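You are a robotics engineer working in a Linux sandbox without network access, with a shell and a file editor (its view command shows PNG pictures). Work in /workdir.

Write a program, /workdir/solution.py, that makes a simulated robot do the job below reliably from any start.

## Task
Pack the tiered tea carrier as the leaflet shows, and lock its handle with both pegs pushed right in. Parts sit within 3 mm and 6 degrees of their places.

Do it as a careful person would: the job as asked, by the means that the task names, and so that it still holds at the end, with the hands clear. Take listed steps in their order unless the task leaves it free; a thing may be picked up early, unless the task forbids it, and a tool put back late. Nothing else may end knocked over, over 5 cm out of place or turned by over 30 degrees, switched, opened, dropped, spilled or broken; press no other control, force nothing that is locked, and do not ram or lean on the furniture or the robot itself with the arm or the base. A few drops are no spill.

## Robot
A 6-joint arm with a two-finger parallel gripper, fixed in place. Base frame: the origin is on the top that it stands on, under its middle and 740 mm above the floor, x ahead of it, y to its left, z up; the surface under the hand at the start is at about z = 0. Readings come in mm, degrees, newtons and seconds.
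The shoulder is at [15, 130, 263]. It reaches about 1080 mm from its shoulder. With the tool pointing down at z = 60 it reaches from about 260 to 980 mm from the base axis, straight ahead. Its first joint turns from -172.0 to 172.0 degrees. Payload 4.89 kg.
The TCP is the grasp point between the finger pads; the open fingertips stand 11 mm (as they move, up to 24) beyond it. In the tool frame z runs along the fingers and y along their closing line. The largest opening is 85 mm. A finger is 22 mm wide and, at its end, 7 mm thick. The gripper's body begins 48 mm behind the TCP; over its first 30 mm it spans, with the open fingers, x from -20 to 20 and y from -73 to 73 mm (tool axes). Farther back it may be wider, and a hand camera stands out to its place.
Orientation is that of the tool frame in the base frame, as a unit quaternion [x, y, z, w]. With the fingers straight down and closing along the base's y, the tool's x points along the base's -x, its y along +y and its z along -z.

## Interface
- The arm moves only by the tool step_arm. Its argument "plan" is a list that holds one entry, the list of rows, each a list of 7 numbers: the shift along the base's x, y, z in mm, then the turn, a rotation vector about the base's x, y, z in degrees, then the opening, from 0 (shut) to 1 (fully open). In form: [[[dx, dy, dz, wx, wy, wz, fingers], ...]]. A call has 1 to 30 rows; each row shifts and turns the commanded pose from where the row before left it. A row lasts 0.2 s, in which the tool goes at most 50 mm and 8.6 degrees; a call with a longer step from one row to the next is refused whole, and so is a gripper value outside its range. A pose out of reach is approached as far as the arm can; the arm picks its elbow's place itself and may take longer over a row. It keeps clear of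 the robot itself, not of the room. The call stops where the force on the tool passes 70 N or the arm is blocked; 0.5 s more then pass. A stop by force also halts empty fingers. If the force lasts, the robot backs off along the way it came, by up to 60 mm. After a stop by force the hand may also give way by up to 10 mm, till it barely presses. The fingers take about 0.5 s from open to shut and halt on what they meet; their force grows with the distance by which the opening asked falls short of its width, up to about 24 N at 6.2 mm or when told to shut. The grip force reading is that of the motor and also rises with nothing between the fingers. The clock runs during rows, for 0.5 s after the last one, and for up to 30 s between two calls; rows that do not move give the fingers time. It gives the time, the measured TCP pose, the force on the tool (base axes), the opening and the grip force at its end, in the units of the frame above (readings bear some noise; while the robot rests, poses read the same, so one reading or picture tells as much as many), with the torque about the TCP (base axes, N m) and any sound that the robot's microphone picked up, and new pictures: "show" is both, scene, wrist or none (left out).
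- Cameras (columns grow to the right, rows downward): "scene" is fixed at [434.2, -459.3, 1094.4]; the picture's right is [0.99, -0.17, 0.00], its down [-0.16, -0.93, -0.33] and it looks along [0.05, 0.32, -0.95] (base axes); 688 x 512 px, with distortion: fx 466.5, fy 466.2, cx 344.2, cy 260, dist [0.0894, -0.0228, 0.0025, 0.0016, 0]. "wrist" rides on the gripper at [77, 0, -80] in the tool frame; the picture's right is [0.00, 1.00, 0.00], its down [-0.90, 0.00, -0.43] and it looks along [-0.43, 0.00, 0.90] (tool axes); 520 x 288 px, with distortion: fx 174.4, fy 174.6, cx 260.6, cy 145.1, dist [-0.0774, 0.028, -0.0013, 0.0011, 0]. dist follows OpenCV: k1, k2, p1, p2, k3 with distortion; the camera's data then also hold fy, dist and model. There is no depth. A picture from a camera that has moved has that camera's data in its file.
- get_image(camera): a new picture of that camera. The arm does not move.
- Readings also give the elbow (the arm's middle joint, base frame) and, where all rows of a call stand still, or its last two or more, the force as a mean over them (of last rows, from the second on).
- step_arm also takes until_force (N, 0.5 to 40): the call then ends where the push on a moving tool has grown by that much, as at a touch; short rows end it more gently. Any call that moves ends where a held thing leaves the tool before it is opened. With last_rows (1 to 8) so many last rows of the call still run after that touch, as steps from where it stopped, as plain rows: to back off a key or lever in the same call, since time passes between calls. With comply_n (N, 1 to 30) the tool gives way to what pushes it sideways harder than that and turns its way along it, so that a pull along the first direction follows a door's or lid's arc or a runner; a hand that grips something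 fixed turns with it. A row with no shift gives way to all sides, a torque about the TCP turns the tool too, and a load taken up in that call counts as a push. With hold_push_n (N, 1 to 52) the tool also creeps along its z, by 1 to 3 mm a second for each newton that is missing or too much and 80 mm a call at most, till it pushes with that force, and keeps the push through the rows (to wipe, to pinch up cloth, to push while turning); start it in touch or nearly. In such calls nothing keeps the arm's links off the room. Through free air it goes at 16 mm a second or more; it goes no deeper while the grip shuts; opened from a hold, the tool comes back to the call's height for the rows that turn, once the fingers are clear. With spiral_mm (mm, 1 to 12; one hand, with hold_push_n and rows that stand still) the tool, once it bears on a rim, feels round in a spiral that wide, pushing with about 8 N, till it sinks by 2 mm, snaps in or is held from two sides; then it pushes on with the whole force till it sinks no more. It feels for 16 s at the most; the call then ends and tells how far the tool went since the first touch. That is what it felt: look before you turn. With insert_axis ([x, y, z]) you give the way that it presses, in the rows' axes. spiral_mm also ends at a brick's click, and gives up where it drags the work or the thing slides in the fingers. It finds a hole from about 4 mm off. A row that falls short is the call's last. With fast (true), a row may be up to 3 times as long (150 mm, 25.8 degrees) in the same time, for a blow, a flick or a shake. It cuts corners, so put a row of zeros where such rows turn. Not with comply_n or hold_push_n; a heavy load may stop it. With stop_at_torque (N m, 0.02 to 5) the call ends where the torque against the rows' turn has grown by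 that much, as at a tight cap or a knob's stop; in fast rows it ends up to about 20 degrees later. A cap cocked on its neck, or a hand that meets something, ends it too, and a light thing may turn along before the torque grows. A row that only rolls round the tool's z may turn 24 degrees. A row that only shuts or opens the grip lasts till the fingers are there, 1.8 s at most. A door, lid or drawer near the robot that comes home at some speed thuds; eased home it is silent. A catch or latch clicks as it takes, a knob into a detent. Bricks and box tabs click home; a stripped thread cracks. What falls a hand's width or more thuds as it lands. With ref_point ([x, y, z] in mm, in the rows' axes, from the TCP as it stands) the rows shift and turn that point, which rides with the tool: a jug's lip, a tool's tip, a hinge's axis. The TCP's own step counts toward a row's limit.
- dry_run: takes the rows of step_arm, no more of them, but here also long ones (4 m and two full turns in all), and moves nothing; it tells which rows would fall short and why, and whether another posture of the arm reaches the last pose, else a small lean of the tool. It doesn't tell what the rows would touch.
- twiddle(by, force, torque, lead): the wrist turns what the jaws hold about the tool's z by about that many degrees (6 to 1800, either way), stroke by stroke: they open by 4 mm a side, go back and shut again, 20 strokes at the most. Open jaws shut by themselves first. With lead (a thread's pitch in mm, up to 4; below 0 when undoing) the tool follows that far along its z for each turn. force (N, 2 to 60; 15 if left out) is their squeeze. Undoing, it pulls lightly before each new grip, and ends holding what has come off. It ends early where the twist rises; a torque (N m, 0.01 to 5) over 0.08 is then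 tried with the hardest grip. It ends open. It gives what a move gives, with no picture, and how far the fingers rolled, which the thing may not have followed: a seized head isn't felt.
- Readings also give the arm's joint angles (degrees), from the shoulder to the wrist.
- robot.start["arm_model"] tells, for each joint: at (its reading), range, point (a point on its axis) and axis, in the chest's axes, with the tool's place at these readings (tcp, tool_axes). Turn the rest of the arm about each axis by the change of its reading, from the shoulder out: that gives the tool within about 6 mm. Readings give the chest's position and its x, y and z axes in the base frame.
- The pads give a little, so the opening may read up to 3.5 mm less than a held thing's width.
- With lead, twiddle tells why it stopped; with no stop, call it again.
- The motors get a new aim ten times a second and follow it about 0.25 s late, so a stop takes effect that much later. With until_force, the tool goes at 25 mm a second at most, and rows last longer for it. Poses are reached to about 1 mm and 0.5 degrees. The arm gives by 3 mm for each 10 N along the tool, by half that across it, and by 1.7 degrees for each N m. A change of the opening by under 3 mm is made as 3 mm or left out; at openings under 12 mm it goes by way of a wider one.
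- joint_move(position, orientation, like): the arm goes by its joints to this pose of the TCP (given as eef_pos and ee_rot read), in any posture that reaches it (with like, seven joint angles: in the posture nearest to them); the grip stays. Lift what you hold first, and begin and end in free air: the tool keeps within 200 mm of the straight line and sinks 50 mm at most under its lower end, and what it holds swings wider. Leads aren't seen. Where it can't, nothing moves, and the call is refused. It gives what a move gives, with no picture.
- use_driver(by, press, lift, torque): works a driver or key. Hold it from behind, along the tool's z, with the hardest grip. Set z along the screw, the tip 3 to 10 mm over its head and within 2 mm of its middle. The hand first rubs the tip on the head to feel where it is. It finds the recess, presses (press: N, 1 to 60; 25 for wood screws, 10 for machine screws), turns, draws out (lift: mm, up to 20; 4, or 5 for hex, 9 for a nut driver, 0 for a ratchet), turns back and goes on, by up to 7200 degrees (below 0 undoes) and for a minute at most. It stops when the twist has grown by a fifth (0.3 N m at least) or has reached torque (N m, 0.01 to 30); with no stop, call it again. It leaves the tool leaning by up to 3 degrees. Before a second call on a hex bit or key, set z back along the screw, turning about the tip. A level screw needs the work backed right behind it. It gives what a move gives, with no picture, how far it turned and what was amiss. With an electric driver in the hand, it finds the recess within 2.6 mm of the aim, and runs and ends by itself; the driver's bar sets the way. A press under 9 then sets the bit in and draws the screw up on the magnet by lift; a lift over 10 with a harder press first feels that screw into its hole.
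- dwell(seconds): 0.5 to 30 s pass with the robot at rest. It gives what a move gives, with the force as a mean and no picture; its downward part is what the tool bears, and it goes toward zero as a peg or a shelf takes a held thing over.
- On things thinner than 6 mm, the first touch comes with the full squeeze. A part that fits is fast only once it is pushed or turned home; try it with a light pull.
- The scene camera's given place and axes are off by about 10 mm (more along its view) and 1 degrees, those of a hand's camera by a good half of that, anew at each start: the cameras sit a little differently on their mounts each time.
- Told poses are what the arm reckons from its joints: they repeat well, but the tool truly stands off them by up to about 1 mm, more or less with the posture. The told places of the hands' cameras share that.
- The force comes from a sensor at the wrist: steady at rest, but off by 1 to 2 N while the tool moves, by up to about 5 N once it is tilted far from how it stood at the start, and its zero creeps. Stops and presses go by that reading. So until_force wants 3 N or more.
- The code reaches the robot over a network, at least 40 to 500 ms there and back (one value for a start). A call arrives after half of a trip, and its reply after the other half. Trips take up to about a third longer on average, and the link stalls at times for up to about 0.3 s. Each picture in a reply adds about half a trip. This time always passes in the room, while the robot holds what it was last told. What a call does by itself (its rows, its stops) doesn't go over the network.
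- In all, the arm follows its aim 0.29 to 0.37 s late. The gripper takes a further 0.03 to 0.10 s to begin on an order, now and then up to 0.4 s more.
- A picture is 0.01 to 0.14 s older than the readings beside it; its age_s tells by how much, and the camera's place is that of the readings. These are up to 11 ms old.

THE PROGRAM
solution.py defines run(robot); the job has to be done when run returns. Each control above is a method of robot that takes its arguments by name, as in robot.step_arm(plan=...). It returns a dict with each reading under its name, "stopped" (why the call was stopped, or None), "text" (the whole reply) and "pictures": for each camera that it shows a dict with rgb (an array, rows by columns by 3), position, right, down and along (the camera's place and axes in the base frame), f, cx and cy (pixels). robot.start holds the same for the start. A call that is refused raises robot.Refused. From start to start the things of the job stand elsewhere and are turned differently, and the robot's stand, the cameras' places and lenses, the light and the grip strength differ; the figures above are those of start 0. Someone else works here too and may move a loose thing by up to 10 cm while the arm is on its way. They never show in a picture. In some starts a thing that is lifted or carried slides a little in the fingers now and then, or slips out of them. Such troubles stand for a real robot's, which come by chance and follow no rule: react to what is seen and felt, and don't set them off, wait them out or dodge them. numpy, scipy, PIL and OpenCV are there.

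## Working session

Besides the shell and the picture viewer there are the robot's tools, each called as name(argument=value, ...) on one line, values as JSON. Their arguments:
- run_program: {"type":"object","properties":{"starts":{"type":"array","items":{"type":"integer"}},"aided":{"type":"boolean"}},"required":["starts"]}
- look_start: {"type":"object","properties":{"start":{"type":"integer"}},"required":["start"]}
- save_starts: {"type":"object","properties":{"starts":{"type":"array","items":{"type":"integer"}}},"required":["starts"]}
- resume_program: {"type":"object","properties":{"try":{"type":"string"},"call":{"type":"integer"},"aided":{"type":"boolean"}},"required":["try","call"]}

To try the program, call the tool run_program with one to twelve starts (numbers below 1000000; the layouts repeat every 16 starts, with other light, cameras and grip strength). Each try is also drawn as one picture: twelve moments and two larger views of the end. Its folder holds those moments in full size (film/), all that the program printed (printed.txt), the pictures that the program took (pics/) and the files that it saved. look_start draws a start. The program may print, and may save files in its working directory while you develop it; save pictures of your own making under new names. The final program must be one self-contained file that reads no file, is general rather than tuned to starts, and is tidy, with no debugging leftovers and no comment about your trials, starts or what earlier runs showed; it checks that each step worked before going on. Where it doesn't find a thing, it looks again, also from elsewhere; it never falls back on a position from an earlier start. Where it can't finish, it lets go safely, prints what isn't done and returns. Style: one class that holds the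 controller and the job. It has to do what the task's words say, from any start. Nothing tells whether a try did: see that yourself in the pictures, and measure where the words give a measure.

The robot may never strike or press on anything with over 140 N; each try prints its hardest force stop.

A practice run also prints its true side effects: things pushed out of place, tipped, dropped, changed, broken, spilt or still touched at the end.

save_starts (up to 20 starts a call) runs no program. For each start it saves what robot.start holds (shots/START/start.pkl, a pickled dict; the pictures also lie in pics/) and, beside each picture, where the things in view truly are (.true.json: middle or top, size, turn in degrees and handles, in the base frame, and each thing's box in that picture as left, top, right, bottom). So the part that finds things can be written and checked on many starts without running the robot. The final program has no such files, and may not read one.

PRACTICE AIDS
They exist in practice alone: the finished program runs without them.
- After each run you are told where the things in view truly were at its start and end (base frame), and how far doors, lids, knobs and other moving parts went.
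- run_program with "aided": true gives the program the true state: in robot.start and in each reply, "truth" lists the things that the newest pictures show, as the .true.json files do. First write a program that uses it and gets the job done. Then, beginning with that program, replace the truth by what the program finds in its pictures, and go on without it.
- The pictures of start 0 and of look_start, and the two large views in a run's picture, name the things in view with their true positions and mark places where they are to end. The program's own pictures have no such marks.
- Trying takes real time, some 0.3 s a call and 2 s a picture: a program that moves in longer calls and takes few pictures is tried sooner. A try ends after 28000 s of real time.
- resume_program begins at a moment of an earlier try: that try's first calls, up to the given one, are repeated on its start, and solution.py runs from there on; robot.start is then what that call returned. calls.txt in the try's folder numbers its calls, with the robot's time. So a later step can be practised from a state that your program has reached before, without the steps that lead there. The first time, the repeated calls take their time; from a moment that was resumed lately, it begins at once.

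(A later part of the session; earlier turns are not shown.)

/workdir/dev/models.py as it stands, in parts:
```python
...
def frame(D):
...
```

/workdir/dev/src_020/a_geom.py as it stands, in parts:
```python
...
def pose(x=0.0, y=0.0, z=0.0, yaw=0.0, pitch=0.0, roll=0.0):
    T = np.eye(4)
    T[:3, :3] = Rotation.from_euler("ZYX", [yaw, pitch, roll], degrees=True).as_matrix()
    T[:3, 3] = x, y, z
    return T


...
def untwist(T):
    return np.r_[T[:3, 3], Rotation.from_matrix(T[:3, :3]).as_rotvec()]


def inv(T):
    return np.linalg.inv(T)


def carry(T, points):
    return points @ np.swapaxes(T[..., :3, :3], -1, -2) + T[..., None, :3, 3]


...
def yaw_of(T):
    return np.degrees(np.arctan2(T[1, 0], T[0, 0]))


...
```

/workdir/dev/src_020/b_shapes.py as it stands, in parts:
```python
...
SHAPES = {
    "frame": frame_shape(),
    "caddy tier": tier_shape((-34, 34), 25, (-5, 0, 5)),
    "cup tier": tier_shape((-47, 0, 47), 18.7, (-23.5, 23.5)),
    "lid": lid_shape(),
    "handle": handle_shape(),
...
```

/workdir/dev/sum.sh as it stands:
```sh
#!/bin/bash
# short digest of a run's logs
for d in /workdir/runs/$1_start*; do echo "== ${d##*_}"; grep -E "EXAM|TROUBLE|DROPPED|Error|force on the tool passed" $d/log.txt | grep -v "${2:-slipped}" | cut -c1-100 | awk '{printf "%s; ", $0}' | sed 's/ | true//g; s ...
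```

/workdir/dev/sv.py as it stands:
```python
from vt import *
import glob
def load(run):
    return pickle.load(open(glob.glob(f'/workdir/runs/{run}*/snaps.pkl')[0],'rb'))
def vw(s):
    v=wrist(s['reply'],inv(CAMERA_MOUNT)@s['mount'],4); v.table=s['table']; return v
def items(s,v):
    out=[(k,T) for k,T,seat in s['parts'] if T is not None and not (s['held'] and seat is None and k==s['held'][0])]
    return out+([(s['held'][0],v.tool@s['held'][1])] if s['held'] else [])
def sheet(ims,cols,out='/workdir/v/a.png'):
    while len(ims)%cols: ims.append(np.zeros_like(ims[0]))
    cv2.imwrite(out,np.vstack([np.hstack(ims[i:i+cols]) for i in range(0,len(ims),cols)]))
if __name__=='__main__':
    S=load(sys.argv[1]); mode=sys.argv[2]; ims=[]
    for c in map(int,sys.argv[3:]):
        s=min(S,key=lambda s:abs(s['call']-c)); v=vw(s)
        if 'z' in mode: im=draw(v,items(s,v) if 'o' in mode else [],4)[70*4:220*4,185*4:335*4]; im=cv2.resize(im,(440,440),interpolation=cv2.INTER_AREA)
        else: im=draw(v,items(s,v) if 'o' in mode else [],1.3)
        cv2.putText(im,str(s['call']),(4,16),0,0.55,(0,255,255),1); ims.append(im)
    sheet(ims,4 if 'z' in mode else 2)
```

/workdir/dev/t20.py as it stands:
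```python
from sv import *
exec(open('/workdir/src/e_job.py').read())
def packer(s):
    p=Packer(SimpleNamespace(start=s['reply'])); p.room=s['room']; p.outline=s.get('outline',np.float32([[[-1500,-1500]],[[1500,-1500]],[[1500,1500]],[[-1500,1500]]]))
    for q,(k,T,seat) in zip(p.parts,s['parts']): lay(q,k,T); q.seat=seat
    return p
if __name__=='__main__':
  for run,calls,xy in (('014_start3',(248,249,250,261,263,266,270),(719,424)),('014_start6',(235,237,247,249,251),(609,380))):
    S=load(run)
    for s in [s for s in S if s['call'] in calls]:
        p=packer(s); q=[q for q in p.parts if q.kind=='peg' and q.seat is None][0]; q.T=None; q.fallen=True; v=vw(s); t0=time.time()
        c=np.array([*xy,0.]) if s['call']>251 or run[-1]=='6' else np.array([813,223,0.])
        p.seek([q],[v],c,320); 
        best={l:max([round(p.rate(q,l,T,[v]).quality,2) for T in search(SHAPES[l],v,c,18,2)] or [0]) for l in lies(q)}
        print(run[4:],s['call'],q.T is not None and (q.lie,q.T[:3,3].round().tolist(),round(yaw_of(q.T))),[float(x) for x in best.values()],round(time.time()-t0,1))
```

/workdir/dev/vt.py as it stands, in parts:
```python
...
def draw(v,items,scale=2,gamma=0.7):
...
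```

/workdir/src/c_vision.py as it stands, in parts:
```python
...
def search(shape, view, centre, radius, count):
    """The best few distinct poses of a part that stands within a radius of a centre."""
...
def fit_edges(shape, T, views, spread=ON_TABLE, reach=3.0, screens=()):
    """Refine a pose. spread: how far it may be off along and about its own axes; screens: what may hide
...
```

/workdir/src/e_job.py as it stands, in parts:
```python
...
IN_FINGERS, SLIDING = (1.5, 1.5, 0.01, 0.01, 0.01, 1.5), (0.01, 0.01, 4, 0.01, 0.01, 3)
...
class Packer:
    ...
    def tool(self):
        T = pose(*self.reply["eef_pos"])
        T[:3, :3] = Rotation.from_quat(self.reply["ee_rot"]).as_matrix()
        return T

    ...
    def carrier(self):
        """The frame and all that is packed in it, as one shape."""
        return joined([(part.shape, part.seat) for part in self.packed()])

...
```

run_program(starts=[32,33,34,35,36,37,38,39,40,41,42,43], aided=true)

```text
start 32: the program ran to its end; ended at 684 s after 250 calls; force stops 0; side effects: none; picture: runs/021_start32/film.png
truly, at the start (base frame, mm): carrier frame middle [523.0, -25.0, 84.0], turned 46.0 degrees; caddy tier middle [413.0, 185.0, 26.0], turned -90.0 degrees; green tea caddy middle [337.0, -29.0, 17.0], turned -76.0 degrees; yellow tea caddy middle [260.0, 300.0, 17.0], turned 5.0 degrees; cup tier middle [218.0, 104.0, 26.0], turned -40.0 degrees; tasting cup middle [729.0, -484.0, 17.0], turned 174.0 degrees; tasting cup middle [691.0, -370.0, 17.0], turned -94.0 degrees; tasting cup middle [798.0, -224.0, 17.0], turned 94.0 degrees; carrier lid middle [719.0, -125.0, 16.0], turned 136.0 degrees; carrier handle middle [317.0, -134.0, 26.0], turned 133.0 degrees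; locking peg middle [458.0, -195.0, 10.0], turned 52.0 degrees; locking peg middle [533.0, -195.0, 10.0], turned -171.0 degrees; tea carrier leaflet middle [850.0, 45.0, 133.0], turned -49.0 degrees
truly, at the end (base frame, mm): carrier frame middle [523.0, -24.0, 84.0], turned 46.0 degrees; caddy tier middle [524.0, -24.0, 39.0], turned -134.0 degrees; cup tier middle [524.0, -23.0, 85.0], turned 46.0 degrees; carrier lid middle [524.0, -23.0, 121.0], turned 46.0 degrees; carrier handle middle [524.0, -24.0, 165.0], turned 46.0 degrees; locking peg middle [462.0, -87.0, 161.0], turned -134.0 degrees; locking peg middle [585.0, 40.0, 161.0], turned 46.0 degrees; tea carrier leaflet middle [850.0, 45.0, 133.0], turned -49.0 degrees

start 33: the program ran to its end; ended at 710 s after 266 calls; force stops 0; side effects: none; picture: runs/021_start33/film.png
truly, at the start (base frame, mm): carrier frame middle [527.0, 391.0, 84.0], turned 30.0 degrees; caddy tier middle [240.0, 387.0, 26.0], turned 86.0 degrees; green tea caddy middle [-42.0, 260.0, 17.0], turned 19.0 degrees; yellow tea caddy middle [30.0, 341.0, 17.0], turned -3.0 degrees; cup tier middle [157.0, 185.0, 26.0], turned -25.0 degrees; tasting cup middle [773.0, 337.0, 17.0], turned -111.0 degrees; tasting cup middle [925.0, 361.0, 17.0], turned -128.0 degrees; tasting cup middle [825.0, 417.0, 17.0], turned 147.0 degrees; carrier lid middle [689.0, 97.0, 16.0], turned -67.0 degrees; carrier handle middle [420.0, 154.0, 26.0], turned -149.0 degrees; locking peg middle [704.0, 324.0, 10.0], turned -111.0 degrees; locking peg middle [710.0, 247.0, 10.0], turned -103.0 degrees
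truly, at the end (base frame, mm): carrier frame middle [527.0, 391.0, 84.0], turned 30.0 degrees; caddy tier middle [528.0, 391.0, 39.0], turned 30.0 degrees; cup tier middle [528.0, 391.0, 85.0], turned 30.0 degrees; carrier lid middle [528.0, 390.0, 121.0], turned -150.0 degrees; carrier handle middle [527.0, 391.0, 165.0], turned -150.0 degrees; locking peg middle [451.0, 347.0, 161.0], turned -150.0 degrees; locking peg middle [604.0, 435.0, 161.0], turned 30.0 degrees; tea carrier leaflet middle [716.0, 623.0, 133.0], turned 4.0 degrees

start 34: the program ran to its end; ended at 691 s after 263 calls; force stops 0; side effects: none; picture: runs/021_start34/film.png
truly, at the start (base frame, mm): carrier frame middle [526.0, -50.0, 84.0], turned 37.0 degrees; caddy tier middle [454.0, 126.0, 26.0], turned -149.0 degrees; green tea caddy middle [168.0, 248.0, 17.0], turned 143.0 degrees; yellow tea caddy middle [416.0, 263.0, 17.0], turned -148.0 degrees; cup tier middle [234.0, -16.0, 26.0], turned -41.0 degrees; tasting cup middle [624.0, -353.0, 17.0], turned 40.0 degrees; tasting cup middle [749.0, -434.0, 17.0], turned 125.0 degrees; tasting cup middle [804.0, -327.0, 17.0], turned 40.0 degrees; carrier lid middle [755.0, -155.0, 16.0], turned -118.0 degrees; carrier handle middle [460.0, -197.0, 26.0], turned -50.0 degrees; locking peg middle [583.0, -157.0, 10.0], turned 28.0 degrees; locking peg middle [644.0, -276.0, 10.0], turned -114.0 degrees; tea carrier leaflet middle [909.0, -5.0, 133.0], turned -45.0 degrees
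truly, at the end (base frame, mm): carrier frame middle [529.0, -48.0, 84.0], turned 37.0 degrees; caddy tier middle [529.0, -48.0, 39.0], turned 37.0 degrees; cup tier middle [529.0, -48.0, 85.0], turned -143.0 degrees; carrier lid middle [529.0, -48.0, 121.0], turned -143.0 degrees; carrier handle middle [529.0, -48.0, 165.0], turned -142.0 degrees; locking peg middle [459.0, -102.0, 161.0], turned -143.0 degrees; locking peg middle [599.0, 6.0, 161.0], turned 37.0 degrees; tea carrier leaflet middle [909.0, -5.0, 133.0], turned -45.0 degrees

start 35: the program ran to its end; ended at 682 s after 259 calls; force stops 0; side effects: none; picture: runs/021_start35/film.png
truly, at the start (base frame, mm): carrier frame middle [483.0, 305.0, 84.0], turned 133.0 degrees; caddy tier middle [251.0, 415.0, 26.0], turned -170.0 degrees; yellow tea caddy middle [6.0, 314.0, 17.0], turned -121.0 degrees; cup tier middle [237.0, 195.0, 26.0], turned -30.0 degrees; tasting cup middle [677.0, 467.0, 17.0], turned 163.0 degrees; tasting cup middle [893.0, 194.0, 17.0], turned -128.0 degrees; tasting cup middle [686.0, 56.0, 17.0], turned 2.0 degrees; carrier lid middle [902.0, 412.0, 16.0], turned 141.0 degrees; carrier handle middle [524.0, 101.0, 26.0], turned -5.0 degrees; locking peg middle [718.0, 378.0, 10.0], turned -27.0 degrees; locking peg middle [813.0, 231.0, 10.0], turned 99.0 degrees
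truly, at the end (base frame, mm): carrier frame middle [483.0, 305.0, 84.0], turned 133.0 degrees; caddy tier middle [483.0, 304.0, 39.0], turned 133.0 degrees; cup tier middle [482.0, 304.0, 85.0], turned -47.0 degrees; carrier lid middle [482.0, 305.0, 121.0], turned -47.0 degrees; carrier handle middle [483.0, 305.0, 165.0], turned 133.0 degrees; locking peg middle [543.0, 241.0, 161.0], turned -47.0 degrees; locking peg middle [422.0, 369.0, 161.0], turned 133.0 degrees

start 36: the program ran to its end; ended at 738 s after 250 calls; force stops 0; side effects: none; picture: runs/021_start36/film.png
truly, at the start (base frame, mm): carrier frame middle [543.0, 62.0, 84.0], turned 145.0 degrees; caddy tier middle [351.0, 172.0, 26.0], turned -109.0 degrees; green tea caddy middle [231.0, 262.0, 17.0], turned -46.0 degrees; yellow tea caddy middle [196.0, 378.0, 17.0], turned -78.0 degrees; cup tier middle [248.0, -25.0, 26.0], turned -29.0 degrees; tasting cup middle [639.0, -411.0, 17.0], turned -139.0 degrees; tasting cup middle [766.0, -393.0, 17.0], turned -90.0 degrees; tasting cup middle [824.0, -341.0, 17.0], turned 43.0 degrees; carrier lid middle [685.0, -106.0, 16.0], turned 85.0 degrees; carrier handle middle [389.0, -279.0, 26.0], turned 127.0 degrees; locking peg middle [554.0, -251.0, 10.0], turned 178.0 degrees; locking peg middle [617.0, -335.0, 10.0], turned -8.0 degrees
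truly, at the end (base frame, mm): carrier frame middle [543.0, 62.0, 84.0], turned 145.0 degrees; caddy tier middle [544.0, 62.0, 39.0], turned 145.0 degrees; cup tier middle [544.0, 62.0, 85.0], turned 144.0 degrees; carrier lid middle [544.0, 61.0, 121.0], turned 144.0 degrees; carrier handle middle [543.0, 62.0, 165.0], turned 144.0 degrees; locking peg middle [616.0, 11.0, 161.0], turned -35.0 degrees; locking peg middle [471.0, 113.0, 161.0], turned 145.0 degrees

start 37: the program ran to its end; ended at 705 s after 242 calls; force stops 0; side effects: none; picture: runs/021_start37/film.png
truly, at the start (base frame, mm): carrier frame middle [587.0, -134.0, 84.0], turned 56.0 degrees; caddy tier middle [526.0, 83.0, 26.0], turned -37.0 degrees; green tea caddy middle [398.0, 180.0, 17.0], turned 97.0 degrees; yellow tea caddy middle [317.0, 111.0, 17.0], turned -75.0 degrees; cup tier middle [318.0, -71.0, 26.0], turned -45.0 degrees; tasting cup middle [794.0, -316.0, 17.0], turned -103.0 degrees; tasting cup middle [826.0, -513.0, 17.0], turned -115.0 degrees; tasting cup middle [941.0, -426.0, 17.0], turned -158.0 degrees; carrier lid middle [623.0, -417.0, 16.0], turned 148.0 degrees; carrier handle middle [353.0, -367.0, 26.0], turned 145.0 degrees; locking peg middle [516.0, -289.0, 10.0], turned 34.0 degrees; locking peg middle [672.0, -300.0, 10.0], turned 138.0 degrees
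truly, at the end (base frame, mm): carrier frame middle [587.0, -134.0, 84.0], turned 56.0 degrees; caddy tier middle [587.0, -134.0, 39.0], turned -123.0 degrees; cup tier middle [587.0, -134.0, 85.0], turned -124.0 degrees; carrier lid middle [586.0, -134.0, 121.0], turned 56.0 degrees; carrier handle middle [588.0, -133.0, 165.0], turned -124.0 degrees; locking peg middle [538.0, -208.0, 161.0], turned -124.0 degrees; locking peg middle [636.0, -60.0, 161.0], turned 56.0 degrees

start 38: the program ran to its end; ended at 635 s after 250 calls; force stops 0; side effects: none; picture: runs/021_start38/film.png
truly, at the start (base frame, mm): carrier frame middle [473.0, 367.0, 84.0], turned 83.0 degrees; caddy tier middle [244.0, 446.0, 26.0], turned -174.0 degrees; green tea caddy middle [124.0, 200.0, 17.0], turned 142.0 degrees; yellow tea caddy middle [67.0, 375.0, 17.0], turned -99.0 degrees; cup tier middle [279.0, 215.0, 26.0], turned -14.0 degrees; tasting cup middle [894.0, 280.0, 17.0], turned 61.0 degrees; tasting cup middle [949.0, 419.0, 17.0], turned 121.0 degrees; tasting cup middle [704.0, 191.0, 17.0], turned -18.0 degrees; carrier lid middle [736.0, 363.0, 16.0], turned -156.0 degrees; carrier handle middle [568.0, 154.0, 26.0], turned 137.0 degrees; locking peg middle [596.0, 396.0, 10.0], turned -76.0 degrees; locking peg middle [786.0, 241.0, 10.0], turned -86.0 degrees
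truly, at the end (base frame, mm): carrier frame middle [473.0, 367.0, 84.0], turned 83.0 degrees; caddy tier middle [473.0, 366.0, 39.0], turned -97.0 degrees; cup tier middle [473.0, 366.0, 85.0], turned 83.0 degrees; carrier lid middle [473.0, 366.0, 121.0], turned -98.0 degrees; carrier handle middle [473.0, 367.0, 165.0], turned -97.0 degrees; locking peg middle [462.0, 279.0, 161.0], turned -97.0 degrees; locking peg middle [484.0, 455.0, 161.0], turned 83.0 degrees; tea carrier leaflet middle [805.0, 638.0, 133.0], turned -5.0 degrees

start 39: the program ran to its end; ended at 694 s after 259 calls; force stops 0; side effects: none; picture: runs/021_start39/film.png
truly, at the start (base frame, mm): carrier frame middle [453.0, -368.0, 84.0], turned -161.0 degrees; caddy tier middle [466.0, -166.0, 26.0], turned -82.0 degrees; green tea caddy middle [2.0, -381.0, 17.0], turned 154.0 degrees; yellow tea caddy middle [325.0, -173.0, 17.0], turned 177.0 degrees; cup tier middle [212.0, -228.0, 26.0], turned -87.0 degrees; tasting cup middle [296.0, -955.0, 17.0], turned 171.0 degrees; tasting cup middle [105.0, -877.0, 17.0], turned -33.0 degrees; tasting cup middle [11.0, -676.0, 17.0], turned 92.0 degrees; carrier lid middle [318.0, -625.0, 16.0], turned -7.0 degrees; carrier handle middle [118.0, -459.0, 26.0], turned -111.0 degrees; locking peg middle [243.0, -510.0, 10.0], turned 120.0 degrees; locking peg middle [285.0, -738.0, 10.0], turned 83.0 degrees
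truly, at the end (base frame, mm): carrier frame middle [455.0, -368.0, 84.0], turned -161.0 degrees; caddy tier middle [455.0, -367.0, 39.0], turned 19.0 degrees; cup tier middle [455.0, -367.0, 85.0], turned 19.0 degrees; carrier lid middle [455.0, -366.0, 121.0], turned 19.0 degrees; carrier handle middle [456.0, -367.0, 165.0], turned -161.0 degrees; locking peg middle [372.0, -396.0, 161.0], turned -161.0 degrees; locking peg middle [539.0, -338.0, 161.0], turned 19.0 degrees

start 40: the program ran to its end; ended at 683 s after 266 calls; force stops 0; side effects: none; picture: runs/021_start40/film.png
truly, at the start (base frame, mm): carrier frame middle [497.0, 329.0, 84.0], turned -140.0 degrees; caddy tier middle [210.0, 520.0, 26.0], turned -119.0 degrees; yellow tea caddy middle [61.0, 465.0, 17.0], turned -73.0 degrees; cup tier middle [229.0, 228.0, 26.0], turned -23.0 degrees; tasting cup middle [812.0, 146.0, 17.0], turned -125.0 degrees; tasting cup middle [880.0, 295.0, 17.0], turned 162.0 degrees; tasting cup middle [563.0, 69.0, 17.0], turned -153.0 degrees; carrier lid middle [718.0, 331.0, 16.0], turned -93.0 degrees; carrier handle middle [391.0, 74.0, 26.0], turned 12.0 degrees; locking peg middle [624.0, 191.0, 10.0], turned -174.0 degrees; locking peg middle [736.0, 133.0, 10.0], turned -61.0 degrees; tea carrier leaflet middle [629.0, 627.0, 133.0], turned -3.0 degrees
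truly, at the end (base frame, mm): carrier frame middle [499.0, 330.0, 84.0], turned -140.0 degrees; caddy tier middle [499.0, 331.0, 39.0], turned -140.0 degrees; cup tier middle [499.0, 331.0, 85.0], turned 40.0 degrees; carrier lid middle [499.0, 331.0, 121.0], turned 40.0 degrees; carrier handle middle [498.0, 330.0, 165.0], turned 39.0 degrees; locking peg middle [430.0, 274.0, 161.0], turned -140.0 degrees; locking peg middle [566.0, 387.0, 161.0], turned 40.0 degrees; tea carrier leaflet middle [629.0, 627.0, 133.0], turned -3.0 degrees

start 41: the program ran to its end; ended at 911 s after 360 calls; force stops 0; side effects: none; picture: runs/021_start41/film.png
truly, at the start (base frame, mm): carrier frame middle [701.0, -173.0, 84.0], turned -54.0 degrees; caddy tier middle [566.0, 44.0, 26.0], turned -12.0 degrees; green tea caddy middle [289.0, 133.0, 17.0], turned -165.0 degrees; yellow tea caddy middle [422.0, 186.0, 17.0], turned 63.0 degrees; cup tier middle [249.0, -52.0, 26.0], turned -27.0 degrees; tasting cup middle [500.0, -305.0, 17.0], turned 56.0 degrees; tasting cup middle [913.0, -482.0, 17.0], turned 102.0 degrees; tasting cup middle [548.0, -468.0, 17.0], turned 17.0 degrees; carrier lid middle [828.0, -355.0, 16.0], turned -124.0 degrees; carrier handle middle [376.0, -377.0, 26.0], turned 151.0 degrees; locking peg middle [550.0, -189.0, 10.0], turned -132.0 degrees; locking peg middle [653.0, -470.0, 10.0], turned 22.0 degrees; tea carrier leaflet middle [950.0, -112.0, 133.0], turned -43.0 degrees
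truly, at the end (base frame, mm): carrier frame middle [700.0, -172.0, 84.0], turned -54.0 degrees; caddy tier middle [699.0, -172.0, 39.0], turned -54.0 degrees; cup tier middle [699.0, -172.0, 85.0], turned -54.0 degrees; carrier lid middle [699.0, -172.0, 121.0], turned -54.0 degrees; carrier handle middle [700.0, -173.0, 165.0], turned 126.0 degrees; locking peg middle [752.0, -244.0, 161.0], turned -54.0 degrees; locking peg middle [648.0, -101.0, 161.0], turned 126.0 degrees; tea carrier leaflet middle [950.0, -112.0, 133.0], turned -43.0 degrees

start 42: the program ran to its end; ended at 715 s after 254 calls; force stops 0; side effects: none; picture: runs/021_start42/film.png
truly, at the start (base frame, mm): carrier frame middle [657.0, 384.0, 84.0], turned 85.0 degrees; caddy tier middle [303.0, 432.0, 26.0], turned -130.0 degrees; green tea caddy middle [-6.0, 252.0, 17.0], turned -24.0 degrees; yellow tea caddy middle [33.0, 354.0, 17.0], turned 132.0 degrees; cup tier middle [206.0, 172.0, 26.0], turned -25.0 degrees; tasting cup middle [871.0, 12.0, 17.0], turned 20.0 degrees; tasting cup middle [853.0, 318.0, 17.0], turned -140.0 degrees; tasting cup middle [910.0, 200.0, 17.0], turned -65.0 degrees; carrier lid middle [671.0, 36.0, 16.0], turned -162.0 degrees; carrier handle middle [479.0, 149.0, 26.0], turned 76.0 degrees; locking peg middle [635.0, 178.0, 10.0], turned -100.0 degrees; locking peg middle [791.0, 281.0, 10.0], turned 59.0 degrees; tea carrier leaflet middle [749.0, 611.0, 133.0], turned 1.0 degrees
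truly, at the end (base frame, mm): carrier frame middle [657.0, 385.0, 84.0], turned 85.0 degrees; caddy tier middle [657.0, 385.0, 39.0], turned -95.0 degrees; cup tier middle [657.0, 385.0, 85.0], turned -94.0 degrees; carrier lid middle [657.0, 385.0, 121.0], turned 85.0 degrees; carrier handle middle [657.0, 384.0, 165.0], turned 85.0 degrees; locking peg middle [649.0, 297.0, 161.0], turned -95.0 degrees; locking peg middle [665.0, 473.0, 161.0], turned 85.0 degrees; tea carrier leaflet middle [749.0, 611.0, 133.0], turned 1.0 degrees

start 43: the program ran to its end; ended at 650 s after 259 calls; force stops 0; side effects: none; picture: runs/021_start43/film.png
truly, at the start (base frame, mm): carrier frame middle [378.0, 370.0, 84.0], turned 98.0 degrees; caddy tier middle [150.0, 360.0, 26.0], turned 2.0 degrees; green tea caddy middle [-45.0, 277.0, 17.0], turned 85.0 degrees; yellow tea caddy middle [301.0, 548.0, 17.0], turned 138.0 degrees; cup tier middle [124.0, 194.0, 26.0], turned 17.0 degrees; tasting cup middle [557.0, -19.0, 17.0], turned -173.0 degrees; tasting cup middle [871.0, 255.0, 17.0], turned 61.0 degrees; tasting cup middle [508.0, 235.0, 17.0], turned 177.0 degrees; carrier lid middle [808.0, 412.0, 16.0], turned -103.0 degrees; carrier handle middle [366.0, 101.0, 26.0], turned 126.0 degrees; locking peg middle [574.0, 265.0, 10.0], turned 178.0 degrees; locking peg middle [646.0, 353.0, 10.0], turned -30.0 degrees
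truly, at the end (base frame, mm): carrier frame middle [378.0, 370.0, 84.0], turned 98.0 degrees; caddy tier middle [378.0, 371.0, 39.0], turned 98.0 degrees; cup tier middle [379.0, 371.0, 85.0], turned -82.0 degrees; carrier lid middle [379.0, 371.0, 121.0], turned -82.0 degrees; carrier handle middle [377.0, 371.0, 165.0], turned 98.0 degrees; locking peg middle [391.0, 283.0, 161.0], turned -82.0 degrees; locking peg middle [365.0, 458.0, 161.0], turned 98.0 degrees; tea carrier leaflet middle [647.0, 637.0, 133.0], turned -1.0 degrees
```

```bash
cd /workdir && dev/sum.sh 021 nothing 700; cat runs/021_start*/printed.txt; grep -h "SEAT" runs/021_start*/log.txt | awk '{print $0}' | python3 -c "
import sys,re
import numpy as np
R={}
for l in sys.stdin:
    m=re.search(r'SEAT ([a-z ]+) \((.*?)\)\((.*?)\) ([\d.]+)',l); R.setdefault(m[1],[]).append([*map(float,m[2].split()),*map(float,m[3].split()),float(m[4])])
for k,r in R.items():
    r=np.array(r); print(k,len(r),'xy max',np.hypot(r[:,0],r[:,1]).max().round(1),'z',r[:,2].min(),r[:,2].max(),'tilt',np.hypot(r[:,3],r[:,4]).max().round(1),'share',r[:,6].min())
"; grep -h PEG runs/021_start*/log.txt | awk '{printf "%s ", $3}'; grep -h real runs/021*/log.txt | tr '\n' ' '
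```

```text
== start32
[156] ! lid slipped out of the fingers; 

== start33
[175] ! lid has slid too far in the fingers; 

== start34
[160] ! lid slipped out of the fingers; 

== start35

== start36

== start37

== start38
[88] ! cup tier slipped out of the fingers; 

== start39

== start40
[196] ! peg slipped out of the fingers; [214] peg r0.81 t 0 z 10 ; 

== start41
[55] ! green caddy slipped out of the fingers; [73] green caddy r0.89 t 0 z 17 ; [81] ! green caddy slipped out of the fingers; [99] green caddy r0.91 t 0 z 17 ; [251] ! arm was stopped (stopped in row 19: the force on the tool changed by as much as wa; [266] ! lid has slid too far in the fingers; 

== start42
[33] ! caddy tier slipped out of the fingers; 

== start43
[33] ! caddy tier slipped out of the fingers; [184] ! handle slipped out of the fingers; 

caddy tier 12 xy max 1.0 z -0.6 0.5 tilt 0.4 share 0.85
green caddy 12 xy max 1.5 z -1.9 -0.1 tilt 0.8 share 0.63
yellow caddy 12 xy max 1.4 z -2.0 -0.4 tilt 0.7 share 0.73
cup tier 12 xy max 1.2 z -0.6 0.3 tilt 0.8 share 0.87
cup 36 xy max 1.5 z -2.4 0.2 tilt 1.2 share 0.61
lid 12 xy max 1.7 z -1.5 0.3 tilt 0.9 share 0.89
handle 12 xy max 1.4 z -0.7 1.3 tilt 1.0 share 0.76
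13.9 0.8 13.6 0.2 13.7 -0.5 13.5 0.6 13.6 1.2 0.0 15.5 -0.1 15.6 0.3 15.7 1.6 0.6 15.8 -0.6 15.2 0.8 13.0 1.1 0.9 14.1 -0.2 15.5 0.7 13.4 0.2 16.0 1.0 0.9 14.8 0.9 13.7 0.2 13.2 0.5 14.2 -0.4 15.4 0.3 13.1 0.8 14.9 0.2 15.2 0.8 14.5 -0.2 [250] real 1044 cpu 65 [266] real 1079 cpu 67 [263] real 1079 cpu 79 [259] real 1067 cpu 81 [250] real 1096 cpu 82 [242] real 1078 cpu 87 [250] real 999 cpu 66 [259] real 1075 cpu 85 [266] real 1047 cpu 70 [360] real 1332 cpu 75 [254] real 1099 cpu 84 [259] real 1023 cpu 71 
```

```bash
cd /workdir && awk -F'[][]' '$2>=160 && $2<=185' runs/021_start33/log.txt | cut -c1-140; echo; awk -F'[][]' '$2>=236 && $2<=275' runs/021_start41/log.txt | cut -c1-140; cd dev;  export OMP_NUM_THREADS=1; python3 - <<'E'
from t20 import *
ims=[]
for run,a,b in (('021_start33',160,175),('021_start41',238,266)):
    S=load(run); seen=set()
    for s in S:
        if a<=s['call']<=b and s['held'] and s['call'] not in seen:
            seen.add(s['call']); r=s['reply']; v=vw(s); T=v.tool@s['held'][1]
            print(run,s['call'],r['eef_pos'],r['opening'],carry(T,SHAPES['lid'].middle[None])[0].round(),round(yaw_of(T)),[(t['centre'],t.get('tilt'),t.get('turn_deg',t.get('yaw'))) for t in r.get('truth',[]) if 'lid' in t['name']])
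            im=draw(v,items(s,v)[-1:],1.3); cv2.putText(im,run[-2:]+' '+str(s['call']),(4,16),0,0.55,(0,255,255),1); ims.append(im)
sheet(ims[:8],2)
E
```

```text
[161]  at (-0.6 0.3 5.7) F (-0.1 0.0 -0.4) stop
[162]  carrier (-0.1 -0.3 0.0)(0.0 -0.0 -0.1) False 0.75/19
[164]  at (-1.3 0.4 5.8) F (0.0 0.0 -0.1) stop
[171]  at (0.1 -0.3 3.9) F (-0.2 0.1 0.5) stop
[175]  SET DOWN
[175] TROUBLE the lid has slid too far in the fingers
[179]  track lid True (-0.1 -0.4 9.2) 0.81
[179]  track peg True (-0.6 1.4 -0.9) 0.56
[180] GRASP lid 20 ('(9 637 40 122 -8 0)', 1) cpu 0.1 t 502.6
[181]  track lid True (0.4 0.4 -0.2) 0.76
[182]  track lid True (-0.0 -0.2 0.2) 0.74
[184]  closed 20.1 (0.7 -0.4 -0.1) 0.90/56

[238]  carrier (-0.2 0.5 0.1)(0.0 0.0 -0.3) True 0.86/235
[238]  SEAT cup (0.9 -0.4 -1.1)(0.3 -0.2 -0.0) 0.97
[239] GRASP lid 20 ('(-25 845 40 57 -8 0)', 1) cpu 0.1 t 628.6
[240]  track lid True (0.8 -1.4 -0.3) 0.81
[241]  track lid True (-0.1 0.1 0.1) 0.81
[243]  closed 19.9 (0.5 0.3 -0.1) 0.88/58
[246]  carrier (0.2 0.2 0.0)(-0.0 0.0 0.1) False 0.76/7
[248]  carrier (0.4 -0.1 0.1)(-0.0 -0.0 -0.3) True 0.95/186
[251] TROUBLE the arm was stopped (stopped in row 19: the force on the tool changed by as much as was asked; the commanded p
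[262]  at (0.7 0.2 1.8) F (1.2 -1.0 0.7) stop
[266]  SET DOWN
[266] TROUBLE the lid has slid too far in the fingers
[270]  track lid True (-0.0 0.7 -4.0) 0.69
[271] GRASP lid 20 ('(-25 846 40 -128 -8 0)', 1) cpu 0.2 t 701.8
[272]  track lid True (-0.6 0.3 -0.1) 0.73
[273]  track lid True (0.2 0.2 -0.2) 0.74
[275]  closed 19.9 (-0.4 -0.9 -0.3) 0.54/57
021_start33 162 [528.9, 391.9, 157.3] 20.1 [527. 391. 132.] -151 [([527.0, 391.0, 131.0], 0, -146.0)]
021_start33 165 [529.2, 391.1, 157.2] 20.1 [527. 390. 132.] -150 [([527.0, 390.0, 131.0], 2, -145.0)]
021_start41 243 [826.4, -356.8, 40.1] 19.9 [ 828. -355.   16.] 56 [([828.0, -355.0, 16.0], 0, -124.0)]
021_start41 246 [702.0, -174.3, 231.4] 19.9 [ 700. -173.  207.] 126 [([700.0, -172.0, 207.0], 0, -54.0)]
021_start41 248 [617.3, -259.3, 251.3] 19.9 [ 619. -258.  226.] 36 [([620.0, -258.0, 227.0], 1, -144.0)]
021_start41 255 [701.3, -174.1, 232.5] 19.9 [ 700. -172.  207.] 126 [([699.0, -172.0, 208.0], 10, -54.0)]
```

View /workdir/v/a.png

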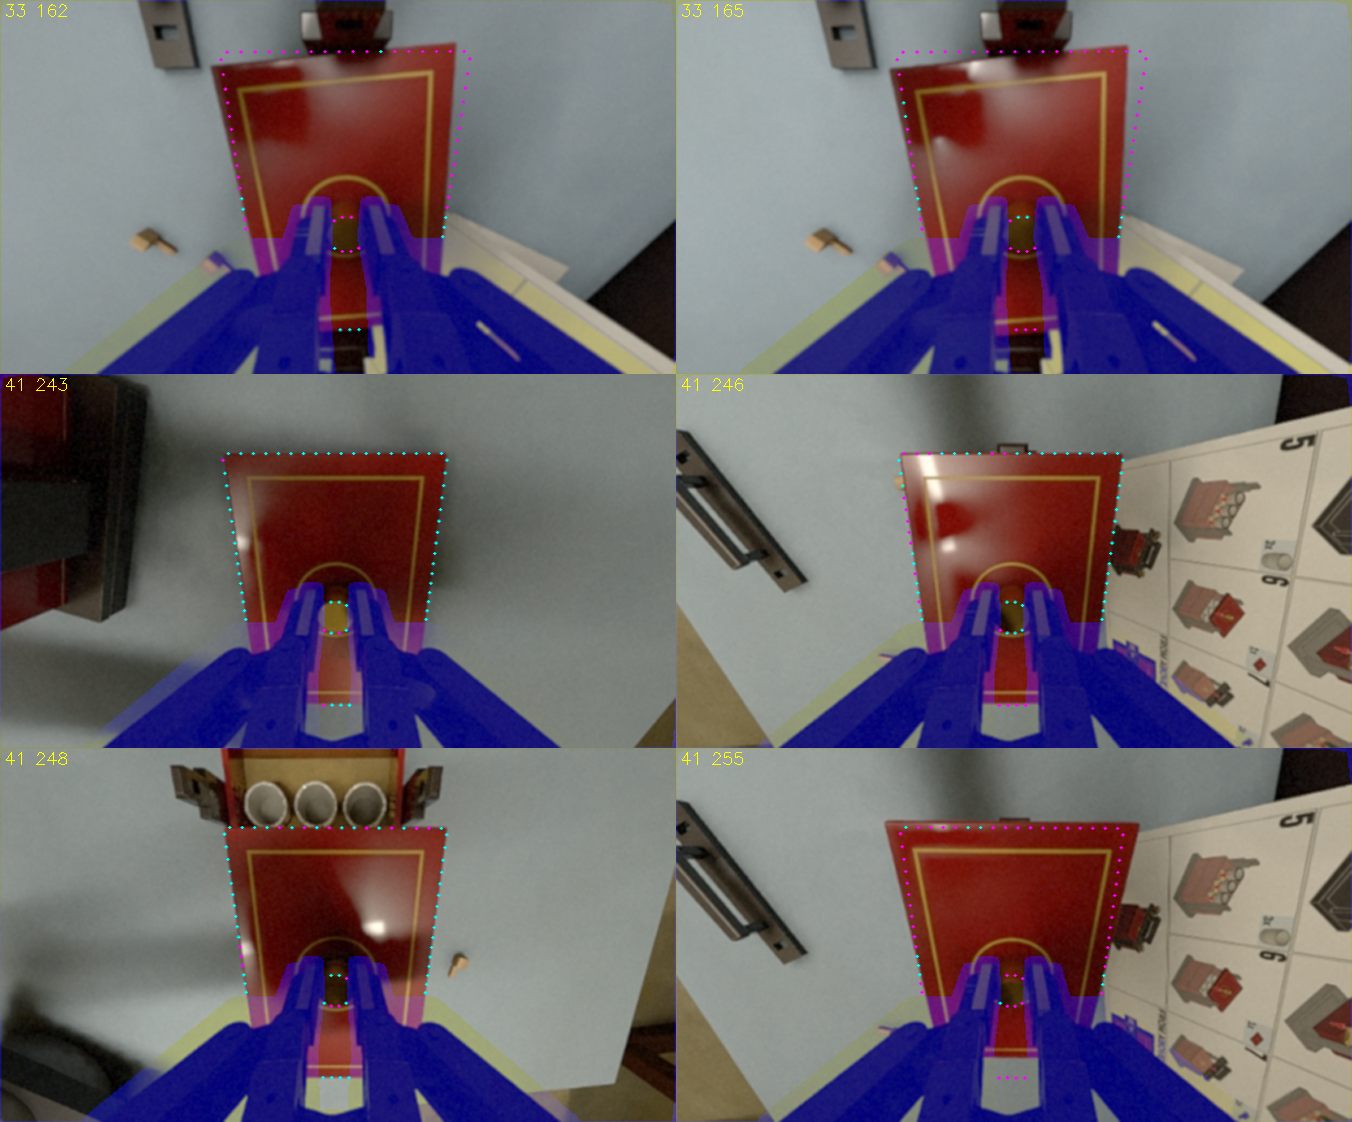

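```bash
cd /workdir && awk -F'[][]' '$2>=148 && $2<=162' runs/021_start33/log.txt | cut -c1-140; cd dev;  export OMP_NUM_THREADS=1; python3 - <<'E'
from t20 import *
S=load('021_start33'); seen=set()
for s in S:
    if 148<=s['call']<=165 and s['held'] and s['call'] not in seen:
        seen.add(s['call']); p=packer(s); v=vw(s); before=v.tool@s['held'][3]; screens=[(p.carrier().boxes,p.frame.T)]; r=s['reply']
        print(s['call'],r['eef_pos'],round(yaw_of(v.tool@s['held'][1]),1),[(t['centre'],t.get('tilt'),t.get('turn_deg',t.get('yaw'))) for t in r.get('truth',[]) if 'lid' in t['name']])
        for spread in (SLIDING,(1,1,4,0.01,0.01,3),(1,1,4,2,2,3)):
            out=[]
            for turn in (0,-4,4,-8,8):
                f=fit_edges(SHAPES['lid'],before@pose(yaw=turn),[v],spread,2.5,screens); u=untwist(inv(before)@f.T)
                out.append((round(float(f.share),2),np.r_[u[:3],np.degrees(u[3:])].round(1).tolist()))
            print('   ',max(out))
E
```

```text
[148]  track lid True (-0.6 0.0 -0.3) 0.62
[149]  track lid True (-0.2 0.1 -0.1) 0.6
[151]  closed 20.1 (0.7 -0.3 0.6) 0.92/55
[154]  carrier (-0.0 0.0 0.0)(-0.0 -0.0 -0.0) False 0.50/3
[156]  carrier (-0.2 0.3 -0.0)(0.0 0.0 -0.0) True 0.83/145
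[159]  carrier (0.0 -0.3 0.0)(0.0 -0.0 -0.2) False 0.71/19
[161]  at (-0.6 0.3 5.7) F (-0.1 0.0 -0.4) stop
[162]  carrier (-0.1 -0.3 0.0)(0.0 -0.0 -0.1) False 0.75/19
151 [688.1, 99.4, 40.3] -67.6 [([689.0, 97.0, 16.0], 0, -67.0)]
    (0.92, [0.0, -0.0, -0.1, -0.0, -0.0, 0.0])
    (0.89, [0.0, -0.0, -0.1, -0.0, -0.0, 0.0])
    (0.87, [0.1, 0.0, -0.4, -0.1, -0.3, -0.0])
154 [529.5, 391.8, 233.1] -149.7 [([527.0, 390.0, 208.0], 0, -149.0)]
    (0.87, [-0.0, 0.0, -0.3, 0.0, -0.0, -0.0])
    (0.87, [-0.1, 0.1, -0.3, 0.0, -0.0, -0.0])
    (0.84, [-0.1, 0.1, -0.4, 0.1, -0.2, -0.0])
156 [414.1, 422.6, 252.7] -105.0 [([414.0, 420.0, 228.0], 0, -105.0)]
    (0.86, [-0.0, 0.0, 0.0, 0.0, -0.0, 0.0])
    (0.81, [-0.2, 0.2, 0.1, -0.0, -0.0, -0.2])
    (0.84, [-0.2, 0.1, 0.0, 0.1, -0.3, -0.1])
159 [529.4, 392.0, 157.1] -150.1 [([527.0, 391.0, 131.0], 0, -146.0)]
    (0.47, [-0.0, 0.0, -1.6, 0.0, -0.0, 4.1])
    (0.84, [-0.6, -0.0, -1.4, -0.0, -0.0, 4.3])
    (0.72, [-0.6, 0.1, -1.8, -0.4, -0.6, 4.2])
162 [528.9, 391.9, 157.3] -150.6 [([527.0, 391.0, 131.0], 0, -146.0)]
    (0.43, [-0.0, 0.0, -1.6, 0.0, -0.0, 4.3])
    (0.75, [-0.6, -0.0, -1.5, -0.0, -0.0, 4.3])
    (0.7, [-0.7, 0.1, -1.6, -0.3, -0.2, 4.2])
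165 [529.2, 391.1, 157.2] -150.2 [([527.0, 390.0, 131.0], 2, -145.0)]
    (0.3, [0.0, -0.0, -2.5, -0.0, 0.0, 5.0])
    (0.63, [-1.4, -0.0, -2.6, 0.0, 0.0, 4.6])
    (0.67, [-1.5, 0.1, -1.7, -0.3, 1.8, 4.5])
```

```bash
cd /workdir/dev && export OMP_NUM_THREADS=1 OPENBLAS_NUM_THREADS=1 && cat > t41.py <<'E'
from t20 import *
import os
res={}
for d in sorted(glob.glob('/workdir/runs/021_start*')):
    S=pickle.load(open(d+'/snaps.pkl','rb')); seen=set()
    for s in S:
        if not s.get('held') or s['held'][3] is None or s['reply']['eef_pos'][2]<50 or s['call'] in seen: continue
        seen.add(s['call']); p=packer(s)
        v=vw(s); k=s['held'][0]; before=v.tool@s['held'][3]; screens=[(p.carrier().boxes,p.frame.T)]; row=[]
        for sp in (SLIDING,(0.5,0.5,4,.01,.01,3)):
            fits=[fit_edges(SHAPES[k],before@pose(z=-slide,yaw=turn),[v],sp,2.5,screens) for slide in (0,3,6) for turn in ((0,-4,4) if k=='lid' else (0,))]
            f=max(fits,key=lambda f:f.share+0.1*(f is fits[0])); u=untwist(inv(before)@f.T); row+=[f.share,*u[:3],np.degrees(u[5])]
        res.setdefault(k,[]).append(row)
    del S
np.set_printoptions(precision=2,suppress=True,linewidth=150)
for k,r in res.items():
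    r=np.array(r); print(k,len(r)); print(' min share',r[:,0].min().round(2),r[:,5].min().round(2),'rms',np.sqrt((r**2).mean(0)),'\n max',np.abs(r).max(0))
E
timeout 560 python3 t41.py
```

```text
caddy tier 37
 min share 0.42 0.48 rms [0.78 0.   0.   1.87 0.16 0.86 0.2  0.37 1.89 0.24] 
 max [0.98 0.   0.   6.36 0.5  0.98 0.44 0.85 6.36 0.55]
cup tier 43
 min share 0.5 0.69 rms [0.81 0.   0.   0.93 0.25 0.9  0.29 0.45 0.86 0.29] 
 max [0.98 0.   0.   5.88 0.73 0.98 0.96 1.3  5.1  1.01]
lid 47
 min share 0.2 0.25 rms [0.72 0.   0.   1.11 1.2  0.83 0.45 0.37 1.17 1.28] 
 max [0.95 0.   0.   3.67 4.28 0.95 1.26 0.72 3.7  4.67]
handle 41
 min share 0.5 0.49 rms [0.69 0.   0.   1.2  0.08 0.72 0.28 0.16 1.41 0.13] 
 max [0.82 0.   0.   5.21 0.26 0.88 0.58 0.45 6.33 0.3 ]
```

```bash
cd /workdir && ls runs/021_start41/pics | grep -v json | tr '\n' ' ' | cut -c1-900; sed -n 247,256p runs/021_start41/calls.txt; grep -n "stop:" runs/021_start41/log.txt | cut -c1-200
```

```text
000_scene.png 000_wrist.png 002_wrist.png 005_wrist.png 007_wrist.png 010_wrist.png 012_wrist.png 015_wrist.png 016_scene.png 021_wrist.png 026_wrist.png 028_wrist.png 031_wrist.png 034_wrist.png 037_wrist.png 039_wrist.png 041_wrist.png 045_wrist.png 048_wrist.png 053_wrist.png 057_wrist.png 063_wrist.png 065_wrist.png 067_wrist.png 078_wrist.png 081_wrist.png 083_wrist.png 085_wrist.png 088_wrist.png 090_wrist.png 094_wrist.png 096_wrist.png 097_wrist.png 108_wrist.png 111_wrist.png 113_wrist.png 115_wrist.png 117_wrist.png 120_wrist.png 123_wrist.png 126_wrist.png 127_wrist.png 134_wrist.png 139_wrist.png 144_wrist.png 146_wrist.png 148_wrist.png 153_wrist.png 158_wrist.png 163_wrist.png 166_wrist.png 167_wrist.png 169_wrist.png 172_wrist.png 175_wrist.png 178_wrist.png 184_wrist.png 186_wrist.png 187_wrist.png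 192_wrist.png 196_wrist.png 201_wrist.png 203_wrist.png 205_wrist.png 211_
247 648.9 s dry_run
248 653.7 s step_arm
249 654.5 s dry_run
250 659.0 s step_arm
251 663.6 s step_arm
252 663.8 s dry_run
253 666.5 s step_arm
254 666.7 s dry_run
255 669.3 s step_arm
256 669.8 s dry_run
24:[55]   stop: stopped in row 15: the held thing left the tool; the commanded pose is [('heard', 'thud')] (0.1 0.4 -0.9) 0.0
33:[81]   stop: stopped in row 11: the held thing left the tool; the commanded pose is [('heard', 'thud')] (0.3 -0.2 -0.2) 0.0
```

```bash
cd /workdir && ls runs/021_start41/pics | grep -v json | tail -48 | head -22 | tr '\n' ' '; ls runs/021_start41/film; python3 - <<'E'
import json,glob
for f in sorted(glob.glob('/workdir/runs/021_start41/pics/*_wrist.json')):
    j=json.load(open(f))
    if abs(j['position'][0]-700)<130 and abs(j['position'][1]+172)<130: print(f[-14:-11],j['position'],end='; ')
E
```

```text
221_wrist.png 224_wrist.png 239_wrist.png 241_wrist.png 242_wrist.png 248_wrist.png 252_wrist.png 257_wrist.png 262_wrist.png 263_wrist.png 269_wrist.png 272_wrist.png 278_wrist.png 280_wrist.png 281_wrist.png 283_wrist.png 286_wrist.png 288_wrist.png 292_wrist.png 296_wrist.png 308_wrist.png 312_wrist.png 00_0s.png
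01_36s.png
02_87s.png
03_124s.png
04_165s.png
05_209s.png
06_298s.png
07_377s.png
08_476s.png
09_589s.png
10_810s.png
11_911s.png
026 [707.3, -172.0, 299.5]; 028 [700.3, -168.5, 299.2]; 031 [697.1, -175.2, 300.1]; 034 [703.4, -178.6, 299.5]; 045 [612.9, -141.2, 315.0]; 048 [751.2, -273.0, 335.1]; 053 [612.7, -141.0, 148.7]; 057 [614.5, -141.0, 153.4]; 063 [612.8, -140.9, 220.9]; 134 [712.1, -250.3, 324.5]; 139 [711.6, -249.2, 172.0]; 144 [712.3, -249.5, 228.8]; 153 [610.7, -113.3, 304.6]; 158 [610.7, -114.3, 151.9]; 163 [609.6, -114.4, 207.9]; 172 [722.7, -115.2, 341.5]; 175 [799.0, -253.4, 361.3]; 178 [722.9, -114.5, 218.7]; 184 [722.1, -115.0, 286.5]; 192 [712.5, -97.9, 307.7]; 196 [712.0, -97.3, 199.3]; 201 [711.9, -97.0, 257.9]; 211 [766.0, -262.5, 318.4]; 214 [765.5, -263.0, 210.9]; 221 [765.2, -262.9, 318.2]; 224 [766.3, -262.9, 210.3]; 248 [766.0, -263.1, 319.4]; 252 [766.0, -262.9, 209.9]; 257 [765.0, -263.1, 270.7]; 269 [644.1, -93.9, 328.2]; 272 [643.5, -95.8, 219.7]; 278 [644.0, -94.6, 279.4]; 286 [664.2, -122.1, 321.0]; 288 [671.1, -222.1, 340.7]; 292 [663.3, -122.5, 248.6]; 296 [663.0, -122.3, 321.9]; 320 [662.8, -122.0, 321.7]; 322 [669.2, -221.5, 341.1]; 326 [660.5, -123.1, 249.1]; 329 [661.4, -123.3, 250.7]; 334 [660.5, -122.6, 316.6]; 343 [656.6, -111.7, 321.9]; 346 [656.5, -112.0, 302.4]; 351 [655.1, -111.4, 343.7]; 359 [726.1, -238.4, 306.1]; 363 [725.9, -237.5, 288.8]; 370 [740.5, -227.5, 330.7]; 377 [734.3, -219.4, 311.0]; 387 [694.1, -132.1, 286.3]; 390 [692.1, -132.5, 268.2]; 397 [676.8, -139.9, 306.0]; 405 [666.0, -124.5, 311.7]; 
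```

```bash
cd /workdir && python3 - <<'E'
import cv2,numpy as np
ims=[]
for n in (211,214,221,224,248,252):
    im=cv2.imread(f'runs/021_start41/pics/{n}_wrist.png'); cv2.putText(im,str(n),(4,16),0,0.55,(0,255,255),1); ims.append(im)
cv2.imwrite('v/a.png',np.vstack([np.hstack(ims[i:i+2]) for i in (0,2,4)]))
E
```

```text
(no output)
```

View /workdir/v/a.png

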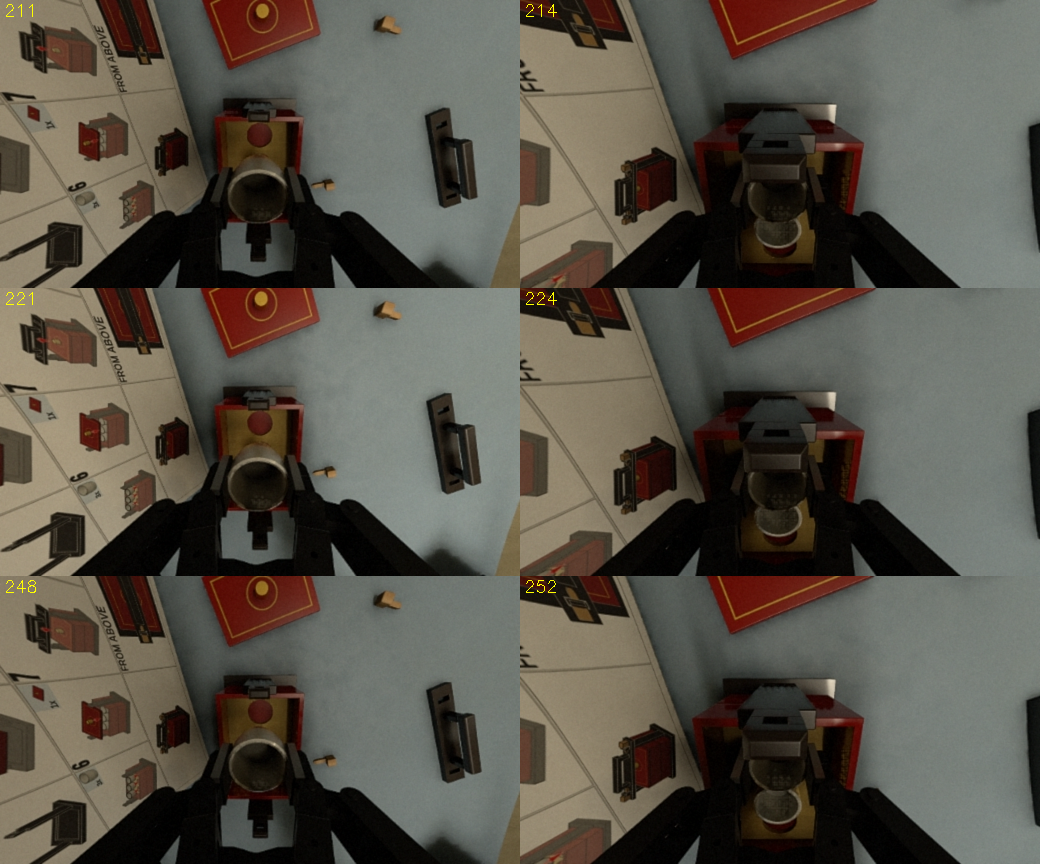

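```bash
cd /workdir && awk -F'[][]' '$2>=165 && $2<=226' runs/021_start41/log.txt | cut -c1-150; python3 - <<'E'
import cv2,numpy as np
ims=[]
for n in (286,292,296,320,326,329):
    im=cv2.imread(f'runs/021_start41/pics/{n}_wrist.png'); cv2.putText(im,str(n),(4,16),0,0.55,(0,255,255),1); ims.append(im)
cv2.imwrite('v/a.png',np.vstack([np.hstack(ims[i:i+2]) for i in (0,2,4)]))
E
```

```text
[165]  at (0.3 -0.9 -0.9) F (1.1 -0.1 0.5) stop
[168]  carrier (-0.1 -0.2 -0.2)(0.0 -0.0 -0.0) True 0.79/183
[168]  SEAT cup (0.7 -0.8 -0.9)(0.1 0.1 0.4) 0.81
[169] GRASP cup 40 ('(-44 675 37 70 -8 0)', 1) cpu 0.2 t 443.1
[170]  track cup True (1.2 -0.4 0.0) 0.67
[171]  track cup True (-0.1 -0.0 -0.0) 0.54
[173]  closed 38.9
[177]  carrier (0.7 -0.3 0.1)(0.0 -0.0 0.1) True 0.90/110
[180]  carrier (-1.1 -1.0 -0.3)(-0.0 -0.0 -0.9) True 0.64/161
[182] TROUBLE the cup finds nothing to rest on
[186]  carrier (0.9 1.1 0.2)(-0.0 -0.0 0.7) True 0.86/111
[189]  carrier (-0.2 -1.0 0.1)(0.0 -0.0 -0.8) True 0.65/164
[191] TROUBLE the cup finds nothing to rest on
[198]  at (0.4 0.4 -4.4) F (1.2 -1.1 0.8) stop
[202]  SET DOWN
[203] GRASP cup 40 ('(-44 675 37 -20 -8 0)', 1) cpu 0.2 t 531.3
[204]  track cup True (-0.4 0.3 0.0) 0.68
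[205]  track cup True (-0.0 0.3 0.0) 0.56
[207]  closed 38.4
[211]  carrier (0.3 0.9 0.0)(-0.0 -0.0 0.7) True 0.92/110
[214]  carrier (-0.8 -0.9 -0.2)(0.0 -0.0 -0.8) True 0.65/164
[216]  at (-0.3 -0.1 1.5) F (0.9 -1.0 0.8) stop
[219]  carrier (0.5 0.9 0.1)(-0.0 -0.0 0.9) True 0.87/201
[219]  SEAT cup (0.2 -0.2 -1.4)(-0.1 -1.2 0.0) 0.96
[220] GRASP cup 40 ('(-30 976 38 -20 -16 0)', 1) cpu 0.3 t 574.5
[223]  track cup True (0.5 0.2 0.0) 0.73
[224]  track cup True (0.2 -0.1 0.0) 0.56
[226]  closed 39.1
```

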